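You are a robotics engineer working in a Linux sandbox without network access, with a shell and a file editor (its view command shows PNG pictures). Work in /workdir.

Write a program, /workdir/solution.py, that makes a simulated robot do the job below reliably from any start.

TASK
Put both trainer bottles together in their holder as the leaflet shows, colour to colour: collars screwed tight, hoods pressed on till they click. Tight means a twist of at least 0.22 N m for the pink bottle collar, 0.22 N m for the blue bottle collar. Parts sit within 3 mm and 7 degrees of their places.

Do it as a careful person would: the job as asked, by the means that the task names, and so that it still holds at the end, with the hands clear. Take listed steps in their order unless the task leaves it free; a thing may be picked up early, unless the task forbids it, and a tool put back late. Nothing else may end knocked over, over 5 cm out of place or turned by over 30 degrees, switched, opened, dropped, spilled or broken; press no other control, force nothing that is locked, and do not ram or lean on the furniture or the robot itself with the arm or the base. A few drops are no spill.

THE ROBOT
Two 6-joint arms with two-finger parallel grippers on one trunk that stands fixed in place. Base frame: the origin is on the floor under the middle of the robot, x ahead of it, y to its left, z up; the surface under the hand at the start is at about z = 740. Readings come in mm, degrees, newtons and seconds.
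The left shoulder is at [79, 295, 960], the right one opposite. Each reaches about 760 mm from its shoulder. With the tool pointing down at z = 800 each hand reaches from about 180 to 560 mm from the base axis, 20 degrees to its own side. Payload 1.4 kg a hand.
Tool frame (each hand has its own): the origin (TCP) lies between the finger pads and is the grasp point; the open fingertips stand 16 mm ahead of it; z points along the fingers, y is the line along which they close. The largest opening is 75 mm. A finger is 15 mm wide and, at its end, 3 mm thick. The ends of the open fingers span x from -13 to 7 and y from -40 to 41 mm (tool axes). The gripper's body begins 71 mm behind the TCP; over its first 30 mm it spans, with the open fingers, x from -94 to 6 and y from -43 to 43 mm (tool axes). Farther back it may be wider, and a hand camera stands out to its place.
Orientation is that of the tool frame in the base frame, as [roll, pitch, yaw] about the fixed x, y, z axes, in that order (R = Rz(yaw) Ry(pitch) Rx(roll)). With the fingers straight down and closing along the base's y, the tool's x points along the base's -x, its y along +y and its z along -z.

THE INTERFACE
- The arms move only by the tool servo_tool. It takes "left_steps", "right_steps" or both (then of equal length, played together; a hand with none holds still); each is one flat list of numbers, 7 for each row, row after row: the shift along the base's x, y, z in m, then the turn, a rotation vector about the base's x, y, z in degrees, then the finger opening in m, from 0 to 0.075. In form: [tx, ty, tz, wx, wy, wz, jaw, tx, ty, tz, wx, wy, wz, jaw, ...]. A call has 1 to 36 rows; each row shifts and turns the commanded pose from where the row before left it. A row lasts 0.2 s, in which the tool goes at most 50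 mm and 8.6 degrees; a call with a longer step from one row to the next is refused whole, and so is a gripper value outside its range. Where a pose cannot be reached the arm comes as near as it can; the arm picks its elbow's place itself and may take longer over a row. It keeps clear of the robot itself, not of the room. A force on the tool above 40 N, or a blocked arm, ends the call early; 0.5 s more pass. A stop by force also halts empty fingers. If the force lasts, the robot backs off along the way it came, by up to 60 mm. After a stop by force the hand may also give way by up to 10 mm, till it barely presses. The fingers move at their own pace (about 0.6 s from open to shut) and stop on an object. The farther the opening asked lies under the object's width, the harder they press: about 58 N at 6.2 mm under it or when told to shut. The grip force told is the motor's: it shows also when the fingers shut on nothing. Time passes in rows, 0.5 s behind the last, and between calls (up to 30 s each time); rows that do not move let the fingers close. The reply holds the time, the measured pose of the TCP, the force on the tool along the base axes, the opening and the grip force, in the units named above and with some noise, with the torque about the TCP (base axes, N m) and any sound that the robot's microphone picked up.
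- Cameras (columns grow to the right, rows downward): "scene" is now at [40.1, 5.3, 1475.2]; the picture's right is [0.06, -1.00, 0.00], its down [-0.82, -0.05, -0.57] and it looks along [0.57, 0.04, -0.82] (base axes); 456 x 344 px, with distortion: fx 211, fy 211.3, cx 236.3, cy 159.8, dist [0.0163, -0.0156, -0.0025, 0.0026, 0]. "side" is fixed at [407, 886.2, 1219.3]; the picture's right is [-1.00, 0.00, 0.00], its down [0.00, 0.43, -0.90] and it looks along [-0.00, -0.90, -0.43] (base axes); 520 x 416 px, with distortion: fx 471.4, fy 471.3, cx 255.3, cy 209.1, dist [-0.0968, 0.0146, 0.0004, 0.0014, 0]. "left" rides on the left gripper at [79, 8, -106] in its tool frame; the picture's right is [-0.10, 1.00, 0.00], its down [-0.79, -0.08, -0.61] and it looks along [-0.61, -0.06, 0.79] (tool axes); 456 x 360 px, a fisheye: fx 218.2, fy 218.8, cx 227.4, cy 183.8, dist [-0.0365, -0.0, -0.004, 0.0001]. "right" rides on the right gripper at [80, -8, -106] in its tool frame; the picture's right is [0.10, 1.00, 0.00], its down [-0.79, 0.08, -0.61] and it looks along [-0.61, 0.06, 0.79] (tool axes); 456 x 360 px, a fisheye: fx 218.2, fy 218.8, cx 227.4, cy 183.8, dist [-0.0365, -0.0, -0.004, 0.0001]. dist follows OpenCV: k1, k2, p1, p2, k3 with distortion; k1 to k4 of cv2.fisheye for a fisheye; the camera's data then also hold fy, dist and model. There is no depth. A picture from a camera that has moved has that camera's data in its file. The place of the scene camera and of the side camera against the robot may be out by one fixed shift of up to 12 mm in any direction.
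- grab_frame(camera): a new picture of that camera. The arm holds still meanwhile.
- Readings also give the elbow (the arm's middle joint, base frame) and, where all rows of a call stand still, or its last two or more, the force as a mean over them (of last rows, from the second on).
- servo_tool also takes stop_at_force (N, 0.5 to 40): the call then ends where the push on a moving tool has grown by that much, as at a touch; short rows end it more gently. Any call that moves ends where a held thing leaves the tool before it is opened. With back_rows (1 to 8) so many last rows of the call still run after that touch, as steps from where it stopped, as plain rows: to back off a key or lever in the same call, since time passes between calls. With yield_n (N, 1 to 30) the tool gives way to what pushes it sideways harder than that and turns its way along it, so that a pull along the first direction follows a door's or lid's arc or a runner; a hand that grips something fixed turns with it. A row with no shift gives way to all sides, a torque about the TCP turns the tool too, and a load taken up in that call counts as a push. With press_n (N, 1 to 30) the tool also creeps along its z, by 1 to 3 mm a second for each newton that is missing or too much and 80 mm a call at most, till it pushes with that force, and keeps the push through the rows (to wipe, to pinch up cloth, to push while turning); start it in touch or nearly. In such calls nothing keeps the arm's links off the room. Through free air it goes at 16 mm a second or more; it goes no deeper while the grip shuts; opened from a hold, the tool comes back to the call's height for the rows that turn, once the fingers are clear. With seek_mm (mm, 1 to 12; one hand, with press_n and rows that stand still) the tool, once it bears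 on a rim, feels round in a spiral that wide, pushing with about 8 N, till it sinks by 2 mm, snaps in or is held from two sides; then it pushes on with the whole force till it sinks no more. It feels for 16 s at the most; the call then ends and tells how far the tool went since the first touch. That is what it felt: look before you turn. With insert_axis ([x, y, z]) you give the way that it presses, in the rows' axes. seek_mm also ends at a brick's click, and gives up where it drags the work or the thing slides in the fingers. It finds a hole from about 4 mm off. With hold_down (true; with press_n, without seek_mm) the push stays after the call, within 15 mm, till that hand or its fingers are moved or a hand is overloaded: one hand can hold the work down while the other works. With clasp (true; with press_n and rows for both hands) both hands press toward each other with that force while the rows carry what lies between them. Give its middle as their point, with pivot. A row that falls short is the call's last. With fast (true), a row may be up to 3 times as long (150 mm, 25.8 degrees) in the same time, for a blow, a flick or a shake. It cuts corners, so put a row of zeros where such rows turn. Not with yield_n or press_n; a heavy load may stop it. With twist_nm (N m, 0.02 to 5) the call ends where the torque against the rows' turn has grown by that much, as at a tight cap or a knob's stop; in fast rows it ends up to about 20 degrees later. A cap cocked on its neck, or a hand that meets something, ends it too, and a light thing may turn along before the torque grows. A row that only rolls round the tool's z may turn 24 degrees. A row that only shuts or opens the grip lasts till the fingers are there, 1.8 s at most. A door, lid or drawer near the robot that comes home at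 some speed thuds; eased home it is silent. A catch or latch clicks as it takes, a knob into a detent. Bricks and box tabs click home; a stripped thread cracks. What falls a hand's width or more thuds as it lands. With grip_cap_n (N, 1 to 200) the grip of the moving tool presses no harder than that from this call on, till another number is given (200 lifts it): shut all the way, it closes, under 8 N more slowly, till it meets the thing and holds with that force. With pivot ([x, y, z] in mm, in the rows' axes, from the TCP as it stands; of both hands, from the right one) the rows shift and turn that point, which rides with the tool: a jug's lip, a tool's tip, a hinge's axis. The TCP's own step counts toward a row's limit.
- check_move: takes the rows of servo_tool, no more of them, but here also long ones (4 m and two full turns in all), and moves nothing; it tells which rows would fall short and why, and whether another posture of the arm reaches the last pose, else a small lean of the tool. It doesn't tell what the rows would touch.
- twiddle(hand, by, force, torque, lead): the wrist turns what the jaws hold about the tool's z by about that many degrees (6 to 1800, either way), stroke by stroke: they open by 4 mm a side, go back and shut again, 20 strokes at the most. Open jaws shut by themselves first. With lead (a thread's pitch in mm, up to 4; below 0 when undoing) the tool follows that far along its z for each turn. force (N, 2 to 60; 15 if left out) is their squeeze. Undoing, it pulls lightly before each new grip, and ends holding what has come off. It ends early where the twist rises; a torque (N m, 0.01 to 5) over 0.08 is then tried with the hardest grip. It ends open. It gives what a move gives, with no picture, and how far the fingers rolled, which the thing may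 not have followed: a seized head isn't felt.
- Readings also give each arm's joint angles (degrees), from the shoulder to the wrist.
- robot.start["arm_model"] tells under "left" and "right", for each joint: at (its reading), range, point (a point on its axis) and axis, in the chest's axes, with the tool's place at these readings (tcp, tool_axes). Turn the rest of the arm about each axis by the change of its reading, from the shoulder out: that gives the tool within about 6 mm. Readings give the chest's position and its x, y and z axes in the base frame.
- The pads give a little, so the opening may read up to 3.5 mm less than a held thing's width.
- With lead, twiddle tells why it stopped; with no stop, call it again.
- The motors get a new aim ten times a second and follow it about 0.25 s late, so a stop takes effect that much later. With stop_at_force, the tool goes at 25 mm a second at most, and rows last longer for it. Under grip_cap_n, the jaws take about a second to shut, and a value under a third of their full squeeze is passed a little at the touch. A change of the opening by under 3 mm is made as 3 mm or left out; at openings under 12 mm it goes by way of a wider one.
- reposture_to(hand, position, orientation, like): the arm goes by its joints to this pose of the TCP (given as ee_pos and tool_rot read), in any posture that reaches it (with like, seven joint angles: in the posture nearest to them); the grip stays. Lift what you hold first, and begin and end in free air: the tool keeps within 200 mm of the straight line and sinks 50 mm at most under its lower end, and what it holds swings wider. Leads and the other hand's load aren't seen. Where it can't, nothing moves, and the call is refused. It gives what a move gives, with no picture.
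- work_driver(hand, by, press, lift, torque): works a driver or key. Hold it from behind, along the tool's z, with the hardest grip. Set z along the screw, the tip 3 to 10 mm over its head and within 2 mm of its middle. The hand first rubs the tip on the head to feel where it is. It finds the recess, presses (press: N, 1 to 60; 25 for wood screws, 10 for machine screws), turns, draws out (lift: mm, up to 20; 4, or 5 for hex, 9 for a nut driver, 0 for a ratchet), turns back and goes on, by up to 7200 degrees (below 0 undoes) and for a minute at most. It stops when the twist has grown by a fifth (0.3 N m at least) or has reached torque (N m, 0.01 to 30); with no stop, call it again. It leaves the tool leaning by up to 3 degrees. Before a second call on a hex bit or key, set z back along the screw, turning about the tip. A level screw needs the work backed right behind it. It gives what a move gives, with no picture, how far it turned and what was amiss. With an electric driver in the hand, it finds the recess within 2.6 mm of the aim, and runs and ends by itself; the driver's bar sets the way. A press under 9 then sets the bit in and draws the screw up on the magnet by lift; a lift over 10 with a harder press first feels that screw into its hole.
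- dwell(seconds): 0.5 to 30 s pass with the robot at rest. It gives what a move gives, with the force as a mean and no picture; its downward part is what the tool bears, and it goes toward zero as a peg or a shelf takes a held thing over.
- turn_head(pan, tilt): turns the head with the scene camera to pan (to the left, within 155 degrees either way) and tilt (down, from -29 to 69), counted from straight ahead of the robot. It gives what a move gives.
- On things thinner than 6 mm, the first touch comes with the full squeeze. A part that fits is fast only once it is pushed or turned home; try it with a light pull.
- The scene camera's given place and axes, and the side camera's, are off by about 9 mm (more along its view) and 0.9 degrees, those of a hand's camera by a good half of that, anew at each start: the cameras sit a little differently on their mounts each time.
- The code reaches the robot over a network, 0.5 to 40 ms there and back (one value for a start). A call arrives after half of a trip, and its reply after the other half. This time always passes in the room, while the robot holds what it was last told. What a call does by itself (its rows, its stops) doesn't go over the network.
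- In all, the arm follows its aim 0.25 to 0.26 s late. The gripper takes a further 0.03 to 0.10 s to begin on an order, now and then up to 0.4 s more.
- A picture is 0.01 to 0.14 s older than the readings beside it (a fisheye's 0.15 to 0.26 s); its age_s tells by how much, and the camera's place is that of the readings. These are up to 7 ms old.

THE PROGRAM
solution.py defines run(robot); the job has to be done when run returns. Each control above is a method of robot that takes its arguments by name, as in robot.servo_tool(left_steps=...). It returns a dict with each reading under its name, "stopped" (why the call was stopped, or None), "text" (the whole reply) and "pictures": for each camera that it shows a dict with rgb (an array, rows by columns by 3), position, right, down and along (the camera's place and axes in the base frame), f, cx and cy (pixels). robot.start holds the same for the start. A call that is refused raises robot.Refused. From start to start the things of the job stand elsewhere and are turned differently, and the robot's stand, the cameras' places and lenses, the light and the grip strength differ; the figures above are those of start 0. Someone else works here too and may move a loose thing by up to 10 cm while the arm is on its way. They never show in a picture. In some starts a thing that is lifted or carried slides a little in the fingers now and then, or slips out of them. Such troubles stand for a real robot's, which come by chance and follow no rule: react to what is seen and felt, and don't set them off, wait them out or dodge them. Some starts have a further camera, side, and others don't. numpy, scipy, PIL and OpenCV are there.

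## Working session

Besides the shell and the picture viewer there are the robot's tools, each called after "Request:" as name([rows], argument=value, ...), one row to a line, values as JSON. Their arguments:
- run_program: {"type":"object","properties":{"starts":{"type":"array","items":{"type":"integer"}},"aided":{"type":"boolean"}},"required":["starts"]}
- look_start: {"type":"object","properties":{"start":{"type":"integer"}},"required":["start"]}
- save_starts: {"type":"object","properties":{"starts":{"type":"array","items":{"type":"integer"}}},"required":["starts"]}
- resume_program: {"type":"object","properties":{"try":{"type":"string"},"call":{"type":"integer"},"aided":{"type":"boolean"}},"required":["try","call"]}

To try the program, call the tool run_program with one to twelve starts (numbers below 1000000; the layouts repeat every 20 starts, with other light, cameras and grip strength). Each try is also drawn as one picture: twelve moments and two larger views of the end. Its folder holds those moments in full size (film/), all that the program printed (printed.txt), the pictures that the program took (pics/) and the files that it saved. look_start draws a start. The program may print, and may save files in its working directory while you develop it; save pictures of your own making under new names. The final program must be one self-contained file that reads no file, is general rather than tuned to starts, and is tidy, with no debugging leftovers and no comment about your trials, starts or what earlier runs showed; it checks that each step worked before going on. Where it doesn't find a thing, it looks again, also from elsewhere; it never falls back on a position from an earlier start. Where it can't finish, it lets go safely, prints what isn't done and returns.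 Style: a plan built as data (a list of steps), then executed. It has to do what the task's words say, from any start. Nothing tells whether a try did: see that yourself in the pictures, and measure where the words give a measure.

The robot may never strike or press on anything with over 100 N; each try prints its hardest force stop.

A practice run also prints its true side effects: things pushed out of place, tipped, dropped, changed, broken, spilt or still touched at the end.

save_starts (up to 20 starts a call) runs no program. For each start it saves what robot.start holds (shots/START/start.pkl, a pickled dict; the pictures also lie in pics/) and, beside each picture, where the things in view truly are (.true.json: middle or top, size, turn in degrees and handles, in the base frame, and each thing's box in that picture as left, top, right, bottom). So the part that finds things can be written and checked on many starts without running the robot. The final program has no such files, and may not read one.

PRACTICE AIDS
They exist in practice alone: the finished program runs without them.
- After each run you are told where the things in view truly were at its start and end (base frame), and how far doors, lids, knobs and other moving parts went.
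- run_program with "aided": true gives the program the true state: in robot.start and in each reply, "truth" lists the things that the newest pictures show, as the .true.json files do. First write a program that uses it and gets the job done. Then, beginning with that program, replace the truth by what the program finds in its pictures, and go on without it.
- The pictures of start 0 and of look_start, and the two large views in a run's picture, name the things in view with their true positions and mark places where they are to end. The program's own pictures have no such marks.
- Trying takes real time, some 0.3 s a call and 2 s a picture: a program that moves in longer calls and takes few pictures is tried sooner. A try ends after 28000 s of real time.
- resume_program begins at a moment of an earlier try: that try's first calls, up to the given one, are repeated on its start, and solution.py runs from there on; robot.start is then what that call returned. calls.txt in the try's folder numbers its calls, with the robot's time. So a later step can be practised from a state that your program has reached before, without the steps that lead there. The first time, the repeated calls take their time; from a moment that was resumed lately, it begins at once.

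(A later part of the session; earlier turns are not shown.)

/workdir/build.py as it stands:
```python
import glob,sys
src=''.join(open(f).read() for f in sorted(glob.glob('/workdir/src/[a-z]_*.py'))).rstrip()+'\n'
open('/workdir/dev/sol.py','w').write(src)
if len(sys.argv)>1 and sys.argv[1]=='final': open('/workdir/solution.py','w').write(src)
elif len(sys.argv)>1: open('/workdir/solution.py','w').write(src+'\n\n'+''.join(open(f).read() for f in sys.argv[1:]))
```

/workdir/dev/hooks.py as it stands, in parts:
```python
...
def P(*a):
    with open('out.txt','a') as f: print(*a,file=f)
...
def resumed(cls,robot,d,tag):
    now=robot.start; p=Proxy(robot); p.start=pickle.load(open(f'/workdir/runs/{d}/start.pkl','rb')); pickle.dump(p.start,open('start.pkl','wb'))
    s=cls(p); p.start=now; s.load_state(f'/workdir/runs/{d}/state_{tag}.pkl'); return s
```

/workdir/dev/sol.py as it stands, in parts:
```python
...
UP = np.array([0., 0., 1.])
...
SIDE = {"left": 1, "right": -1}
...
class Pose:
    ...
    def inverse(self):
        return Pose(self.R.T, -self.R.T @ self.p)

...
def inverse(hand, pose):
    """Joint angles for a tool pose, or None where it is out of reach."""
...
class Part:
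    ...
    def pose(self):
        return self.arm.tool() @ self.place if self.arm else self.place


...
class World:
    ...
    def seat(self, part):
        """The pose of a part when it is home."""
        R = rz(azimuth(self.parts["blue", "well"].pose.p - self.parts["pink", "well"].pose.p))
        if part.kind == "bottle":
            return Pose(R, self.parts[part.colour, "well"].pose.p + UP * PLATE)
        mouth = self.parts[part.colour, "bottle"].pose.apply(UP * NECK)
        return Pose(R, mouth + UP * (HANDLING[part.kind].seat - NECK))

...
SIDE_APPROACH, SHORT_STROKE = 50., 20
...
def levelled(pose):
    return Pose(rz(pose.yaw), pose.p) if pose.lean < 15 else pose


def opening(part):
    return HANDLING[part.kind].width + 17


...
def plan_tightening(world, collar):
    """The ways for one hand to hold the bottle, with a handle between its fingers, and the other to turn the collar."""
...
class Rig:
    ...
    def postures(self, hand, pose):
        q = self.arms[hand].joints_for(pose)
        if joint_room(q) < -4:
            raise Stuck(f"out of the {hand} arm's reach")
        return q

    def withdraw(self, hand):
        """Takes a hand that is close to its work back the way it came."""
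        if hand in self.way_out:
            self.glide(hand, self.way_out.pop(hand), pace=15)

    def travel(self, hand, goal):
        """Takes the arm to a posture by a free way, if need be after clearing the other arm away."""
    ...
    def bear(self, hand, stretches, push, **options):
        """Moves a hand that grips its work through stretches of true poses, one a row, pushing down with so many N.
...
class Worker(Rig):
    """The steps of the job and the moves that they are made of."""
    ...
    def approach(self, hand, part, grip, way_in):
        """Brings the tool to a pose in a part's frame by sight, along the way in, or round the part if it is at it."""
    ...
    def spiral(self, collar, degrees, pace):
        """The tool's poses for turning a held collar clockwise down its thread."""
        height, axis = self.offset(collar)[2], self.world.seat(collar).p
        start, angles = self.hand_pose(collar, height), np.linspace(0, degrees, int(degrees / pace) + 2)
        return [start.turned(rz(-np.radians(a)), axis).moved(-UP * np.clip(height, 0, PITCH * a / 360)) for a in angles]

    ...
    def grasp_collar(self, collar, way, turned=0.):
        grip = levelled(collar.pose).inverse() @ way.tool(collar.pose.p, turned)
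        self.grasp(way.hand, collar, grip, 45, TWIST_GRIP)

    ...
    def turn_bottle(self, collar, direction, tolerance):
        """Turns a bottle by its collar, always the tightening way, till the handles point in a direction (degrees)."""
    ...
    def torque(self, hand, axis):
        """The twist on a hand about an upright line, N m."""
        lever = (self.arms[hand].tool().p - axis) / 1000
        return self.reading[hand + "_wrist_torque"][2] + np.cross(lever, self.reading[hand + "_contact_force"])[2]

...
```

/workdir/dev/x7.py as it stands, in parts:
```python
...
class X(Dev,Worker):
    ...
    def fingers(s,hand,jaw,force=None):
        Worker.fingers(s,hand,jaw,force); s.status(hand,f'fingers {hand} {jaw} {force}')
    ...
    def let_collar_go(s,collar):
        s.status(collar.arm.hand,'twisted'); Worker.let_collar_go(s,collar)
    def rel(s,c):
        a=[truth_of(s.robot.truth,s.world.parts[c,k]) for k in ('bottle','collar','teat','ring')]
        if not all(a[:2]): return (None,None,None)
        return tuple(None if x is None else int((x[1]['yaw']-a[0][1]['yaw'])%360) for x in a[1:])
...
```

Request:
resume_program(try="016_start88", call=266, aided=true)

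```text
start 88: the program ran to its end; ended at 419 s after 94 calls; force stops 0; side effects: none; picture: runs/019_start88/film.png
truly, at the start (base frame, mm): twin bottle holder middle [449.0, -36.0, 754.0], turned 158.0 degrees; pink trainer bottle middle [499.0, 177.0, 800.0], turned -103.0 degrees; pink handle ring middle [512.0, 297.0, 777.0], turned -103.0 degrees; vent straw middle [444.0, 356.0, 793.0], turned -103.0 degrees; wide teat middle [435.0, 239.0, 764.0], turned -103.0 degrees; blue trainer bottle middle [516.0, -228.0, 800.0], turned -91.0 degrees; blue handle ring middle [501.0, -348.0, 777.0], turned -91.0 degrees; vent straw middle [421.0, -391.0, 793.0], turned -91.0 degrees; wide teat middle [439.0, -275.0, 764.0], turned -91.0 degrees; pink bottle collar middle [366.0, 203.0, 756.0], turned -103.0 degrees; pink teat hood middle [386.0, 304.0, 766.0], turned -103.0 degrees; blue bottle collar middle [380.0, -224.0, 756.0], turned -91.0 degrees; blue teat hood middle [377.0, -327.0, 766.0], turned -91.0 degrees; cream bottle tray middle [447.0, -303.0, 773.0], turned -91.0 degrees; white bottle tray middle [449.0, 265.0, 773.0], turned -103.0 degrees; trainer bottle leaflet middle [720.0, -19.0, 873.0], turned -85.0 degrees
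truly, at the end (base frame, mm): twin bottle holder middle [447.0, -35.0, 754.0], turned 158.0 degrees; pink trainer bottle middle [507.0, -59.0, 804.0], turned -127.0 degrees; pink handle ring middle [512.0, 297.0, 777.0], turned -103.0 degrees; vent straw middle [444.0, 356.0, 793.0], turned -103.0 degrees; wide teat middle [435.0, 239.0, 764.0], turned -103.0 degrees; blue trainer bottle middle [386.0, -11.0, 804.0], turned 35.0 degrees; blue handle ring middle [386.0, -11.0, 812.0], turned 74.0 degrees; wide teat middle [386.0, -12.0, 881.0], turned 95.0 degrees; pink bottle collar middle [366.0, 203.0, 756.0], turned -103.0 degrees; pink teat hood middle [386.0, 304.0, 766.0], turned -103.0 degrees; blue bottle collar middle [386.0, -11.0, 858.0], turned 21.0 degrees; blue teat hood middle [377.0, -327.0, 766.0], turned -91.0 degrees; cream bottle tray middle [447.0, -302.0, 773.0], turned -91.0 degrees; trainer bottle leaflet middle [720.0, -19.0, 873.0], turned -85.0 degrees; white bottle tray middle [449.0, 265.0, 773.0], turned -103.0 degrees
CH*tool.R[:,2]); test(h,b,'bare',True); s.fingers(h,70); s.withdraw(h)
    ~~~~~~~~~~^^^^^^^^^^^^^^^^^^^^^^^^^^^^^^^^^^^^^^^^^^^^^^^^^^^^^^^^^^^^^^^^
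  File "solution.py", line 1631, in approach
    raise Stuck(f"the {part} is not where it was")
<run_path>.Stuck: the pink bottle is not where it was

t 419.2 calls 360
```

```bash
cd /workdir; grep -v "look\|^     T" runs/019_start88/out.txt | cut -c1-200
```

```text
  handles 26.6
   fingers right 0 36 n277 z 867.1 lag [-0.1  3.4  0.1] [-0.4 -0.2  0.1] F [-0.7, 0.3, -0.5] T [0.04, 0.0, -0.04] w 50.4 g 30.4
   twisted n281 z 866.1 lag [ 0.7  3.  -0.9] [ 0.1  0.1 -0.6] F [-2.1, -3.0, 0.5] T [0.03, 0.02, 0.0] w 50.4 g 31.0
   fingers right 68.5 None n283 z 866.1 lag [0.7 1.4 0. ] [-0.1  0.3  0. ] F [-1.8, -1.7, -0.3] T [0.0, 0.05, 0.0] w 68.3 g 0.0
  handles 74.7
   fingers left 0 36 n294 z 809.2 lag [ 1.9 -0.9 -0.1] [ 0.3 -0.5  0. ] F [-0.1, 0.0, -0.1] T [0.01, 0.01, 0.01] w 52.4 g 29.9
  RESULT base 52.4 z 809.2 n 294
   pressed n297 z 808.3 lag [ 1.9 -0.3 -3.2] [ 0.7 -0.7 -0. ] F [-2.9, 1.9, 3.4] T [0.17, -0.01, 0.03] w 52.4 g 29.5
   pressed n298 z 807.5 lag [ 1.8  0.  -5.9] [ 1.3 -0.8 -0.1] F [-0.1, 1.7, 5.6] T [0.21, 0.02, 0.01] w 52.4 g 30.0
   fingers left 70 None n300 z 808.5 lag [ 0.6  0.3 -1. ] [ 0.5 -0.1  0. ] F [0.0, -0.2, -0.9] T [-0.06, -0.01, -0.04] w 70.3 g 0.0
   fingers left 0 36 n304 z 801.7 lag [ 1.5 -0.3 -1.3] [ 0.8 -0.4 -0.1] F [1.6, 0.3, 0.1] T [-0.04, 0.02, 0.0] w 52.4 g 33.1
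  RESULT (-50, 26) 52.4 z 801.7 n 304
   fingers left 70 None n305 z 801.6 lag [ 1.3 -0.5 -1.1] [ 0.8 -0.4 -0.2] F [-0.5, 0.0, 0.7] T [-0.05, 0.01, -0.03] w 70.3 g 0.1
   fingers left 0 36 n309 z 794.0 lag [ 1.5 -0.4 -2.1] [ 0.8 -0.4 -0. ] F [1.9, -0.5, 1.5] T [0.03, 0.03, -0.03] w 52.4 g 35.1
  RESULT (-50, 34) 52.4 z 794.0 n 309
   fingers left 70 None n310 z 793.9 lag [ 1.9 -0.4 -2.1] [ 0.8 -0.5  0. ] F [-0.5, 0.5, 1.4] T [-0.02, 0.03, -0.02] w 70.3 g 0.1
   fingers left 0 36 n314 z 802.8 lag [ 1.7 -0.8 -0.9] [ 0.2 -0.3  0.1] F [-1.7, 0.2, 1.4] T [-0.05, 0.0, 0.03] w 52.6 g 34.2
  RESULT (-62, 24) 52.6 z 802.8 n 314
   fingers left 70 None n317 z 802.7 lag [ 1.8 -0.7 -0.8] [ 0.2 -0.3  0.1] F [-3.0, 0.1, 0.9] T [0.0, -0.01, 0.01] w 69.7 g 0.2
   fingers left 0 36 n321 z 801.4 lag [ 2.1 -0.   0.1] [ 0.3 -0.6  0.1] F [1.1, 0.5, -0.3] T [-0.02, 0.06, -0.03] w 52.6 g 34.5
  RESULT (-62, 24, 4) 52.6 z 801.4 n 321
   fingers left 70 None n322 z 802.0 lag [ 2.1 -0.4  0.2] [ 0.3 -0.6  0.1] F [-1.1, -0.4, -0.1] T [-0.02, 0.0, 0.02] w 69.7 g 0.0
   fingers left 0 36 n326 z 808.8 lag [ 0.8 -0.5 -3.2] [ 0.8 -0.6  0.3] F [-1.9, 0.3, 1.3] T [-0.02, -0.04, 0.0] w 52.6 g 29.9
  RESULT (-68, 18) 52.6 z 808.8 n 326
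   fingers left 70 None n327 z 808.7 lag [ 0.7 -0.4 -3.5] [ 0.9 -0.4  0.2] F [1.4, 0.6, 3.0] T [0.37, -0.04, -0.13] w 69.7 g 0.1
   fingers left 0 36 n331 z 808.6 lag [ 2.3 -0.8  1.3] [ 0.3 -0.7 -0.2] F [1.7, 0.3, 0.2] T [-0.05, 0.03, -0.01] w 52.6 g 34.5
  RESULT (-50, 18, 4) 52.6 z 808.6 n 331
   fingers left 70 None n332 z 808.6 lag [ 2.3 -0.8  1.3] [ 0.3 -0.7 -0.2] F [1.3, 0.2, -1.5] T [-0.04, -0.02, -0.03] w 69.7 g 0.1
   fingers left 0 36 n336 z 818.1 lag [ 2.1 -0.5  0.7] [ 0.4 -0.2 -0. ] F [1.1, -0.3, -0.7] T [-0.02, -0.02, -0.01] w 52.6 g 30.1
  RESULT (-50, 10) 52.6 z 818.1 n 336
   fingers left 70 None n337 z 818.4 lag [ 1.9 -0.6  0.7] [ 0.4 -0.2 -0.2] F [0.6, 0.3, -1.6] T [-0.03, 0.01, 0.02] w 69.7 g 0.1
   fingers left 0 36 n346 z 819.0 lag [ 1.1 -0.4 -1.6] [ 0.   0.1 -0.2] F [2.4, -0.1, 0.9] T [0.03, 0.04, 0.0] w 52.9 g 34.6
  RESULT (55, 10) 52.9 z 819.0 n 346
   fingers left 70 None n349 z 819.0 lag [ 1.  -0.1 -1.6] [-0.2  0.2 -0.2] F [-0.1, -0.5, 0.9] T [-0.04, -0.02, -0.01] w 69.7 g 0.0
   fingers left 0 36 n353 z 827.5 lag [ 0.6 -1.5 -0.4] [-0.5  0.  -0.5] F [-2.3, 1.0, 0.7] T [0.08, 0.03, 0.02] w 53.2 g 30.1
  RESULT (70, 0) 53.2 z 827.5 n 353
   fingers left 70 None n356 z 827.2 lag [ 1.9 -0.8 -0.1] [-0.5  0.  -0.5] F [1.6, 0.3, -0.6] T [0.01, 0.02, -0.04] w 70.0 g 0.0
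pink 1 -90
Traceback (most recent call last):
  File "solution.py", line 2186, in run
    s.approach(h,b,levelled(b.pose).inverse()@tool,-SIDE_APPROACH*tool.R[:,2]); test(h,b,'bare',True); s.fingers(h,70); s.withdraw(h)
    ~~~~~~~~~~^^^^^^^^^^^^^^^^^^^^^^^^^^^^^^^^^^^^^^^^^^^^^^^^^^^^^^^^^^^^^^^^
  File "solution.py", line 1631, in approach
    raise Stuck(f"the {part} is not where it was")
<run_path>.Stuck: the pink bottle is not where it was
```

```bash
cd /workdir && cat t_sd.py; python3 t_sd.py 016 | cut -c1-330
```

```text
import sys,re,glob
for d in sorted(glob.glob(f'runs/{sys.argv[1]}_*')):
    try: L=open(d+'/out.txt').read().split('\n')
    except: continue
    out=[];prev=None;step='';tw=''
    for l in L:
        if l.startswith('====='): step=l.split()[1]; out.append('\n  '+' '.join(l.split()[1:3])) if step=='screw_down' else 0
        m=re.search(r'twisted (\d+).*F (\[.*?\])',l)
        if m: tw=m.group(2).replace(' ','')
        b=re.search(r' bo \[(.*?)\] y(-?\d+)',l); c=re.search(r' co \[(.*?)\] y(-?\d+)',l); w=re.search(r' we \[(.*?)\]',l)
        if l.startswith('     T') and b and c:
            cur=int(b.group(2)),int(c.group(2)),c.group(1).split()[-1]
            if prev and step=='screw_down' and cur!=prev: out.append(f"{(prev[1]-cur[1])%360}/{(prev[0]-cur[0]+20)%360-20}@{cur[2][1:3]}"+(tw if '-f' in sys.argv else ''))
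            prev=cur
    print(d,' '.join(out))
runs/016_start84 
  screw_down pink 150/3@61 149/2@60 149/4@59 149/6@58 149/38@57 148/93@57 149/145@57
runs/016_start85 
  screw_down pink 149/6@61 150/4@60 150/6@59 149/4@58 151/34@58 150/114@58
runs/016_start86 
  screw_down pink 129/3@62 129/3@61 130/2@60 129/3@58 130/7@58 130/44@57 127/117@57
runs/016_start87 
  screw_down blue 149/4@61 150/9@60 149/4@59 149/4@58 149/92@58 149/136@58
runs/016_start88 
  screw_down blue 150/3@61 149/4@60 149/3@59 149/10@58 149/107@58
runs/016_start89 
  screw_down blue 109/2@62 109/2@61 109/2@60 109/2@59 108/3@58 109/5@58 108/32@57 109/64@57 109/90@57
runs/016_start90 
  screw_down pink 150/7@61 149/2@60 150/3@59 149/5@58 150/35@57 149/98@57 149/134@57
runs/016_start91 
  screw_down pink 149/5@62 149/14@60 150/9@59 149/7@58 149/19@57 149/101@57 150/122@57
runs/016_start92 
  screw_down pink 129/4@62 129/4@61 130/5@60 129/3@59 130/8@58 129/39@57 130/109@57
runs/016_start93 
  screw_down blue 150/4@61 151/4@60 149/6@59 150/5@58 149/27@57 150/112@57
runs/016_start94 
  screw_down blue 151/4@61 149/2@60 150/5@59 150/4@58 149/44@57 149/113@57
runs/016_start95 
  screw_down blue 149/4@61 150/2@60 149/4@59 150/3@58 149/22@57 149/116@57
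```

```bash
cd /workdir && cat > dev/x11.py <<'EOF'
CAP=1e9
def to_hold(s,collar):
    world,bottle=s.world,s.world.parts[collar.colour,'bottle']
    hold,way=plan_tightening(world,collar); s.turn_bottle(collar,hold.spin,10)
    for hand in SIDE: s.withdraw(hand); s.jaw[hand]=opening(collar)
    s.travel(way.hand,s.postures(way.hand,way.tool(collar.pose.p+45*UP)))
    tool=hold.tool(bottle.pose.p)
    s.approach(hold.hand,bottle,levelled(bottle.pose).inverse()@tool,-SIDE_APPROACH*tool.R[:,2])
    return hold,way
def run(robot):
    s=resumed(X,robot,'016_start88','screw_down_blue_collar'); c='blue'; world=s.world; collar,bottle=world.parts[c,'collar'],world.parts[c,'bottle']
    def say(tag):
        r=s.reading; ax=world.seat(collar).p
        P(f"  R {tag:14s} n{s.robot.n} w {r[o+'_gripper_width']} g {r[o+'_grip_force']} | wt {r[h+'_gripper_width']} g {r[h+'_grip_force']} F {r[h+'_contact_force']} Fo {r[o+'_contact_force']} T {s.torque(h,ax):.2f} {-s.torque(o,ax):.2f} rel {s.rel(c)}")
    def hold_at(tool,pushes,tag):
        for push in pushes:
            for _ in s.bear(h,[[tool],[tool]],push,rest=2): pass
            say(f'{tag} push {push}')
    try:
        hold,way=to_hold(s,collar); h,o=way.hand,hold.hand
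        for asked in (51.5,48.3,45,0):
            Worker.fingers(s,o,asked,200); say(f'pos {asked}')
        Worker.fingers(s,o,70); Worker.fingers(s,o,0,36); say('cap 36')
        s.grasp_collar(collar,way,5); say('gripped'); tool=s.spiral(collar,0,1.5)[0]
        hold_at(tool,(0,3,6,10,16,6,0,-3),'t36')
        Worker.fingers(s,h,0,200); say('turner hard')
        hold_at(tool,(0,6,16,0),'t60')
        Worker.fingers(s,o,0,200); say('both hard')
        hold_at(tool,(6,16,0),'t60h60')
        Worker.fingers(s,o,70); Worker.fingers(s,o,50,200); say('pos 50')
        hold_at(tool,(0,6,0),'t60p50')
        Worker.fingers(s,o,70); Worker.fingers(s,o,0,16); say('cap 16')
        hold_at(tool,(0,3,6,0),'t60h16')
        Worker.fingers(s,o,0,36); say('cap 36')
        path=s.spiral(collar,9,1.5)
        for _ in s.bear(h,[[t] for t in path],0,rest=2): say('slow r')
        for _ in s.bear(h,[[path[0]],[path[-1]],[path[0]]],0,rest=2): say('fast u r u')
        s.let_collar_go(collar); say('off'); Worker.fingers(s,o,70)
    except Exception: P(traceback.format_exc()); print(traceback.format_exc()[-300:])
    print('t',s.robot.t,'calls',s.robot.n)
EOF
python3 build.py dev/hooks.py dev/x7.py dev/x11.py
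```

```text
(no output)
```

Request:
resume_program(try="016_start88", call=266, aided=true)

```text
start 88: the program ran to its end; ended at 438 s after 105 calls; force stops 0; side effects: none; picture: runs/020_start88/film.png
truly, at the start (base frame, mm): twin bottle holder middle [449.0, -36.0, 754.0], turned 158.0 degrees; pink trainer bottle middle [499.0, 177.0, 800.0], turned -103.0 degrees; pink handle ring middle [512.0, 297.0, 777.0], turned -103.0 degrees; vent straw middle [444.0, 356.0, 793.0], turned -103.0 degrees; wide teat middle [435.0, 239.0, 764.0], turned -103.0 degrees; blue trainer bottle middle [516.0, -228.0, 800.0], turned -91.0 degrees; blue handle ring middle [501.0, -348.0, 777.0], turned -91.0 degrees; vent straw middle [421.0, -391.0, 793.0], turned -91.0 degrees; wide teat middle [439.0, -275.0, 764.0], turned -91.0 degrees; pink bottle collar middle [366.0, 203.0, 756.0], turned -103.0 degrees; pink teat hood middle [386.0, 304.0, 766.0], turned -103.0 degrees; blue bottle collar middle [380.0, -224.0, 756.0], turned -91.0 degrees; blue teat hood middle [377.0, -327.0, 766.0], turned -91.0 degrees; cream bottle tray middle [447.0, -303.0, 773.0], turned -91.0 degrees; white bottle tray middle [449.0, 265.0, 773.0], turned -103.0 degrees; trainer bottle leaflet middle [720.0, -19.0, 873.0], turned -85.0 degrees
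truly, at the end (base frame, mm): twin bottle holder middle [448.0, -37.0, 754.0], turned 159.0 degrees; pink trainer bottle middle [508.0, -60.0, 804.0], turned -126.0 degrees; pink handle ring middle [512.0, 297.0, 777.0], turned -103.0 degrees; vent straw middle [444.0, 356.0, 793.0], turned -103.0 degrees; wide teat middle [435.0, 239.0, 764.0], turned -103.0 degrees; blue trainer bottle middle [387.0, -14.0, 804.0], turned 43.0 degrees; blue handle ring middle [387.0, -13.0, 812.0], turned 79.0 degrees; wide teat middle [387.0, -13.0, 881.0], turned 105.0 degrees; pink bottle collar middle [366.0, 203.0, 756.0], turned -103.0 degrees; pink teat hood middle [386.0, 304.0, 766.0], turned -103.0 degrees; blue bottle collar middle [387.0, -14.0, 858.0], turned 21.0 degrees; blue teat hood middle [377.0, -327.0, 766.0], turned -91.0 degrees; white bottle tray middle [449.0, 265.0, 773.0], turned -103.0 degrees; cream bottle tray middle [447.0, -302.0, 773.0], turned -91.0 degrees; trainer bottle leaflet middle [720.0, -19.0, 873.0], turned -85.0 degrees
t 437.8 calls 371
```

```bash
cd /workdir; grep "^  R\|STOP\|Error\|HEARD" runs/020_start88/out.txt | cut -c1-200
```

```text
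  R pos 51.5       n294 w 52.9 g 10.7 | wt 68.3 g 0.1 F [0.2, 0.2, 0.3] Fo [-2.0, 0.9, 1.8] T -0.04 -0.03 rel (345, 59, 36)
  R pos 48.3       n295 w 52.4 g 28.2 | wt 68.3 g 0.1 F [-0.5, 0.7, 0.1] Fo [-1.6, 0.9, 0.0] T -0.02 -0.05 rel (345, 59, 36)
  R pos 45         n296 w 52.1 g 50.1 | wt 68.3 g 0.0 F [-0.4, -0.4, 1.5] Fo [0.0, -0.3, 0.8] T -0.02 -0.01 rel (345, 59, 36)
  R pos 0          n297 w 52.1 g 50.6 | wt 68.3 g 0.0 F [-0.3, 0.4, 0.9] Fo [-0.7, 0.7, 1.9] T -0.03 0.02 rel (345, 59, 36)
  R cap 36         n299 w 52.4 g 34.7 | wt 68.3 g 0.0 F [-0.3, -0.1, 1.2] Fo [1.2, -0.1, -0.4] T -0.02 0.00 rel (345, 59, 37)
  R gripped        n306 w 52.4 g 34.6 | wt 50.4 g 30.6 F [-2.8, -2.2, 0.3] Fo [1.3, 0.8, 0.5] T 0.01 0.06 rel (345, 59, 37)
  R t36 push 0     n308 w 52.4 g 35.1 | wt 50.4 g 30.1 F [1.4, 0.2, 1.1] Fo [1.8, -0.1, 0.6] T 0.04 0.09 rel (345, 59, 35)
  R t36 push 3     n310 w 52.4 g 33.8 | wt 50.4 g 30.1 F [-2.2, -0.9, 0.1] Fo [1.2, -0.2, -0.1] T -0.02 0.04 rel (345, 59, 35)
  R t36 push 6     n312 w 50.1 g 27.9 | wt 50.4 g 30.4 F [1.2, 0.3, 5.6] Fo [1.1, -0.1, 0.8] T 0.04 0.05 rel (345, 62, 35)
  R t36 push 10    n314 w 50.1 g 28.0 | wt 50.4 g 29.6 F [1.6, 1.1, 11.7] Fo [2.0, 0.7, -0.3] T 0.09 0.07 rel (346, 62, 36)
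  R t36 push 16    n316 w 50.1 g 28.0 | wt 50.4 g 30.6 F [-0.2, -0.3, 12.1] Fo [1.2, -0.6, 0.5] T 0.11 0.11 rel (345, 63, 36)
  R t36 push 6     n318 w 50.1 g 28.5 | wt 50.4 g 30.3 F [1.7, 1.9, 6.1] Fo [0.7, -0.5, -0.4] T 0.05 0.02 rel (345, 62, 36)
  R t36 push 0     n320 w 50.1 g 29.0 | wt 50.4 g 30.6 F [-1.1, 1.0, -0.3] Fo [1.0, -1.1, -0.5] T -0.00 0.04 rel (345, 63, 36)
  R t36 push -3    n322 w 52.4 g 31.1 | wt 50.4 g 31.1 F [-3.3, -0.2, -0.8] Fo [3.2, -1.1, 1.0] T -0.10 0.00 rel (344, 62, 35)
  R turner hard    n323 w 52.4 g 30.9 | wt 50.4 g 50.7 F [-1.6, 0.2, -1.2] Fo [1.9, -1.1, 0.2] T -0.07 -0.02 rel (344, 62, 35)
  R t60 push 0     n325 w 52.4 g 31.2 | wt 50.4 g 50.2 F [-1.0, 1.8, 0.2] Fo [2.6, -1.4, 0.0] T -0.17 -0.07 rel (344, 62, 35)
  R t60 push 6     n327 w 50.1 g 29.4 | wt 50.4 g 50.6 F [0.1, -0.1, 6.0] Fo [-0.4, -0.9, 1.4] T -0.05 -0.06 rel (346, 62, 36)
  R t60 push 16    n329 w 49.8 g 28.7 | wt 50.4 g 50.4 F [-0.3, -0.2, 12.3] Fo [-0.6, -0.3, 0.2] T 0.07 0.08 rel (346, 63, 36)
  R t60 push 0     n331 w 52.4 g 31.1 | wt 50.4 g 50.5 F [0.3, 0.7, 0.8] Fo [-0.8, -0.1, -0.1] T 0.17 0.14 rel (346, 63, 36)
  R both hard      n332 w 52.1 g 50.3 | wt 50.4 g 50.3 F [0.9, 0.3, -0.5] Fo [-1.2, -0.6, 0.0] T 0.18 0.12 rel (346, 63, 36)
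  R t60h60 push 6  n334 w 52.1 g 51.4 | wt 50.4 g 50.7 F [-2.3, -0.8, 3.5] Fo [0.2, -1.1, 1.0] T 0.07 0.10 rel (345, 62, 35)
  R t60h60 push 16 n336 w 52.1 g 50.9 | wt 50.4 g 50.5 F [-1.3, -2.1, 16.1] Fo [-0.7, -2.3, 0.6] T 0.09 0.15 rel (345, 62, 35)
  R t60h60 push 0  n338 w 52.1 g 51.3 | wt 50.4 g 50.3 F [-1.8, -0.1, 0.8] Fo [-0.7, -0.7, 0.0] T 0.17 0.19 rel (345, 62, 35)
  R pos 50         n340 w 52.6 g 15.3 | wt 50.4 g 50.3 F [-0.7, -0.5, -0.3] Fo [0.3, -0.8, 0.7] T 0.07 0.10 rel (345, 63, 36)
  R t60p50 push 0  n342 w 52.6 g 14.9 | wt 50.4 g 50.2 F [-0.6, -1.2, -0.2] Fo [0.1, -0.1, 0.1] T 0.09 0.06 rel (345, 62, 35)
  R t60p50 push 6  n344 w 51.8 g 11.0 | wt 50.4 g 50.5 F [0.1, 0.0, 4.8] Fo [-0.5, -1.1, 0.2] T -0.03 -0.03 rel (345, 62, 36)
  R t60p50 push 0  n346 w 52.6 g 14.5 | wt 50.4 g 50.6 F [-2.7, -0.3, 0.4] Fo [1.0, -1.1, -0.1] T -0.01 0.01 rel (346, 63, 36)
  R cap 16         n348 w 52.4 g 13.4 | wt 50.4 g 50.7 F [-0.9, -0.3, 0.5] Fo [-1.3, 0.6, 0.4] T -0.04 0.04 rel (346, 63, 36)
  R t60h16 push 0  n350 w 52.4 g 18.3 | wt 50.4 g 50.2 F [-3.3, -1.9, -0.5] Fo [-0.1, 0.2, 0.8] T 0.03 0.06 rel (346, 63, 36)
  R t60h16 push 3  n352 w 51.5 g 13.9 | wt 50.4 g 50.5 F [0.2, 0.4, 2.1] Fo [-0.7, 0.2, 0.1] T 0.01 -0.01 rel (346, 63, 37)
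  R t60h16 push 6  n354 w 51.2 g 13.2 | wt 50.4 g 50.3 F [-2.9, -1.6, 5.8] Fo [0.1, -0.3, 0.2] T -0.02 0.05 rel (346, 63, 37)
  R t60h16 push 0  n356 w 51.5 g 14.8 | wt 50.4 g 50.7 F [1.4, 0.4, -0.1] Fo [0.0, -0.4, 0.3] T 0.03 0.01 rel (346, 63, 37)
  R cap 36         n357 w 50.1 g 28.3 | wt 50.4 g 50.2 F [0.0, -0.3, 2.1] Fo [1.2, -0.2, 0.0] T 0.02 0.09 rel (346, 63, 37)
  R slow r         n358 w 50.1 g 28.1 | wt 50.4 g 50.9 F [-1.0, 0.4, -1.1] Fo [-1.1, 0.2, 0.6] T 0.03 0.05 rel (345, 62, 36)
  R slow r         n359 w 49.8 g 27.7 | wt 50.4 g 49.8 F [2.0, 0.0, 3.0] Fo [-0.5, 0.8, 1.7] T 0.08 0.09 rel (344, 62, 36)
  R slow r         n360 w 50.1 g 28.1 | wt 50.4 g 50.2 F [1.3, 0.3, 1.8] Fo [0.5, 0.4, -0.4] T 0.12 0.06 rel (343, 62, 36)
  R slow r         n361 w 50.1 g 29.1 | wt 50.4 g 50.6 F [1.8, -0.2, 1.2] Fo [1.6, 0.8, -0.2] T 0.06 0.05 rel (342, 62, 36)
  R slow r         n362 w 50.1 g 28.2 | wt 50.4 g 50.1 F [0.7, 0.6, 0.1] Fo [0.0, 0.5, 0.4] T 0.05 0.03 rel (340, 62, 36)
  R slow r         n363 w 49.8 g 28.6 | wt 50.4 g 50.7 F [1.0, 0.8, 0.4] Fo [0.3, -0.8, 0.4] T 0.04 0.04 rel (339, 62, 36)
  R slow r         n364 w 50.1 g 28.6 | wt 50.4 g 50.7 F [-0.7, -0.9, -0.2] Fo [-0.3, 0.0, -0.6] T 0.09 0.08 rel (338, 61, 36)
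  R slow r         n365 w 51.5 g 36.3 | wt 50.4 g 50.2 F [0.2, -0.1, -0.5] Fo [4.1, 0.1, 1.7] T 0.27 0.36 rel (337, 61, 36)
  R fast u r u     n366 w 51.5 g 33.2 | wt 50.4 g 50.4 F [-3.4, -1.3, 2.4] Fo [1.0, 0.7, -0.1] T -0.51 -0.42 rel (338, 62, 37)
  R fast u r u     n367 w 49.3 g 27.9 | wt 50.4 g 50.5 F [0.7, -1.2, 1.2] Fo [-0.6, 0.8, 0.6] T 0.04 -0.01 rel (334, 62, 37)
  R fast u r u     n368 w 51.5 g 34.4 | wt 50.4 g 49.7 F [-2.9, -1.8, 2.3] Fo [-1.2, 1.3, 0.1] T -0.55 -0.51 rel (337, 61, 36)
  R off            n370 w 51.5 g 33.7 | wt 68.3 g 0.1 F [-0.5, -0.4, -0.7] Fo [-1.7, 0.3, 0.1] T -0.05 -0.06 rel (338, 62, 36)
```

```bash
cd /workdir && cat ed.py; sed -n 198,235p src/g_skills.py; grep -n "MOST_LAG\|COMPLIANCE" src/*.py | head; cat t_all.sh; sed -n 60,120p t_mock.py
```

```text
def sub(f,*pairs):
    s=open(f).read()
    for a,b in pairs:
        assert s.count(a)==1,(f,a,s.count(a))
        s=s.replace(a,b)
    open(f,'w').write(s)
def span(f,a,b,new):
    s=open(f).read(); i=s.index(a); j=s.index(b,i) if b else len(s)
    open(f,'w').write(s[:i]+new+s[j:])
    def fit(self, part):
        """Step: puts a part on its seat; a collar is started on its thread and a hood is pressed till it clicks."""
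        if not part.arm:
            self.taken_from[part] = levelled(part.pose)
            self.take(part)
        way = self.carry(part)
        self.heard = ""
        self.put_on(part)
        if part.kind == "hood":
            self.press(part)
        part.fitted, hand, seat = True, way.hand, self.world.seat(part).p
        if part.kind == "collar":
            return self.twist(part, way.stroke, TURN_PUSH)
        self.release(part, Pose(part.pose.R, np.r_[part.pose.p[:2], seat[2]]), spread(3, 3, 1.5, 2))
        self.withdraw(hand)
        support, offset = self.watch(SIDE, part), self.offset(part)
        if part.kind != "hood" and (support < SEEN or norm(offset[:2]) > 2.6 or offset[2] > 3.5 or part.pose.lean > 6):
            part.fitted = False
            raise Stuck(f"the {part} does not sit right")

    def press(self, hood):
        """Pushes a held hood down till it clicks. The soft wrist would slide it aside, which each step makes up for."""
        hand = hood.arm.hand
        self.fingers(hand, 0, PUSH_GRIP)
        q = self.postures(hand, self.hand_pose(hood, self.offset(hood)[2]))
        unseen = self.give(hand) * torques(hand, q)
        step = forward(hand, q)[0].gap(forward(hand, q - PUSH_STEP * (COMPLIANCE * torques(hand, q) + unseen))[0])
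        for _ in range(14):
            push = self.reading[hand + "_contact_force"][2]
            if "snap" in self.heard or push > MOST_PUSH or self.offset(hood)[2] < -6:
                break
            aside = read_pose(self.reading, hand).gap(forward(hand, q - push * unseen)[0]) * [1, 1, 1, 1, 1, 0]
            self.send({hand: between(self.aim[hand], self.aim[hand].nudged(step + .8 * aside), 2)}, rest=2)
        self.relax(hand)
        self.world.unsettle()
        if "snap" not in self.heard:
            raise Stuck(f"the {hood} has not clicked")

src/f_rig.py:7:MOST_LAG = np.repeat([np.radians(2.5), 5.], 3)
src/f_rig.py:8:COMPLIANCE = 1 / np.array([600., 600., 350., 22., 22., 22.])
src/f_rig.py:132:        return .85 * np.clip(read_pose(self.reading, hand).gap(self.aim[hand]), -MOST_LAG, MOST_LAG)
src/f_rig.py:163:            sag = (push + more) * COMPLIANCE + push * self.give(hand)
src/g_skills.py:224:        step = forward(hand, q)[0].gap(forward(hand, q - PUSH_STEP * (COMPLIANCE * torques(hand, q) + unseen))[0])
cd /workdir; rm -rf /tmp/mock; mkdir -p /tmp/mock; export OMP_NUM_THREADS=1 OPENBLAS_NUM_THREADS=1
(seq 0 19 | xargs -P2 -I{} sh -c 'python3 t_mock.py {} > /tmp/mock/{}.txt 2>&1'); for i in $(seq 0 19); do sed 's/np.float64//g;s/array//g' /tmp/mock/$i.txt | grep -v "^Both" | tail -6 | tr '\n' ' ' | cut -c1-400; echo; done
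        else:
            for k,P in s.T.items():
                if k[1]!='well' and s.jaw[h]<HANDLING[k[1]].width and s.was[h]>HANDLING[k[1]].width:
                    d=P.local(tool.apply(PINCH))
                    if norm(d[:2])<3 and abs(d[2]-HANDLING[k[1]].grasp+9*(k[1]=='bottle'))<(11 if k[1]=='bottle' else 3): s.held[h]=k,tool.inverse()@P
        s.was=dict(s.jaw)
    was=dict(left=75,right=75)
    def servo_tool(s,**kw):
        rows={h:np.reshape(kw[h+'_steps'],(-1,7)) for h in SIDE if h+'_steps' in kw}; n=len(next(iter(rows.values()))); assert 0<n<=36
        for i in range(n):
            for h,R in rows.items():
                assert np.linalg.norm(R[i,:3])<=.05 and np.linalg.norm(R[i,3:6])<=8.6,R[i]
                s.row(h,R[i])
            B=[np.r_[placed(s.tool(h),gripper_balls(max(s.jaw[h],53*bool(s.held[h])))),link_balls(s.arm[h],inverse(h,s.pose[h]))] for h in SIDE]
            s.worst=min(s.worst,(round(gap(*B),1),s.calls))
        s.t+=n*.2+.5; s.calls+=1
        return s.reply()
    cache={}
    def grab_frame(s,camera):
        s.pics+=1; s.t+=.3; s.calls+=1
        if not R: return dict(pictures={camera:s.start['pictures'][camera]})
        arm=s.arm[camera]; cam=s.tool(camera)@arm.mount(); lens=arm.lens; rep=s.reply(); width=lambda h:rep[h+'_gripper_width']
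        if camera not in s.cache: v,u=np.indices(lens.size); s.cache[camera]=lens.rays(np.c_[u.ravel(),v.ravel()].astype(float))
        local=s.cache[camera]; rays=local@cam.R.T; key=camera,round(width(camera))
        if key not in s.cache:
            m=arm.gripper_mask(key[1],3).ravel(); d=np.full(len(rays),np.inf); d[m]=first_hit(Gripper(key[1]),Pose(np.eye(3),np.zeros(3)),arm.mount().p,local[m]@arm.mount().R.T)[0]; s.cache[key]=d
        depth=s.cache[key].copy(); im=np.where(np.isfinite(depth)[:,None],np.float32([30,30,30]),np.float32([170,172,165]))
        things=[(Gripper(width(OTHER[camera])),s.tool(OTHER[camera]),'dark')]+[(DISC,P,'white') for P in s.discs]
        for k,P in s.T.items():
            part=Part(k[1],k[0],P)
            for h in SIDE:
                if s.held[h] and s.held[h][0]==k: s.arm[h].jaw=width(h); part.arm=s.arm[h]; part.place=s.held[h][1]
            things.append((part.shape,P,part.paint))
        for shape,P,paint in things:
            d,what=first_hit(shape,P,cam.p,rays); k=np.nonzero(d<depth)[0]; depth[k]=d[k]; im[k]=COL[paint]
            if shape is SHAPES['bottle']: z=P.local(cam.p+rays[k]*d[k,None])[:,2]; im[k[(z<66.4)|(z>78.6)]]=COL['white']
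        im=cv2.GaussianBlur(im.reshape(*lens.size,3),(0,0),.7)+np.random.default_rng(s.pics).normal(0,1.5,(*lens.size,3))
        im=np.clip(im,0,255).astype(np.uint8); cv2.imwrite(f'/tmp/mockpics/{s.calls:04d}.png',im[::-1,::-1,::-1]) if V else 0
        return dict(pictures={camera:dict(rgb=im)})
def main(n,shift,hook=None):
    os.chdir('/workdir'); m=Mock(n,shift)
    def sync(w):
        for k,p in w.parts.items():
            T=m.T[k]
            if p.place is not None and k[1]!='ring' and T.lean<15: T=Pose(T.R@rz(p.pose.yaw-T.yaw),T.p)
            p.place=p.arm.tool().inverse()@T if p.arm else T
    def observe(w,shot,parts=None): sync(w); return {p:1. for p in w.known()}
    def survey(s):
        s.tour(np.zeros(3)); sync(s.world); s.world.note_fixtures()
    def calib(w,shots): w.cov[:54,:54]=np.diag(np.r_[Arm.SPREAD,Arm.SPREAD]**2)*np.diag(np.tile(np.r_[np.full(21,.01),np.ones(6)],2))
    if R: S.World.calibrate=calib
    else: S.Rig.survey=survey; S.World.observe=observe; S.World.refit=lambda w,*a:(sync(w),True)[1]; S.World.find=lambda w,*a:sync(w)
    if hook: hook(m)
    for name in ('fit','screw_down','tighten','align','check'):
        def wrapd(f,name=name):
            def g(s,part):
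                t,c=m.t,time.process_time()
                try: f(s,part)
                except Stuck:
                    if V: traceback.print_exc()
                    raise
```

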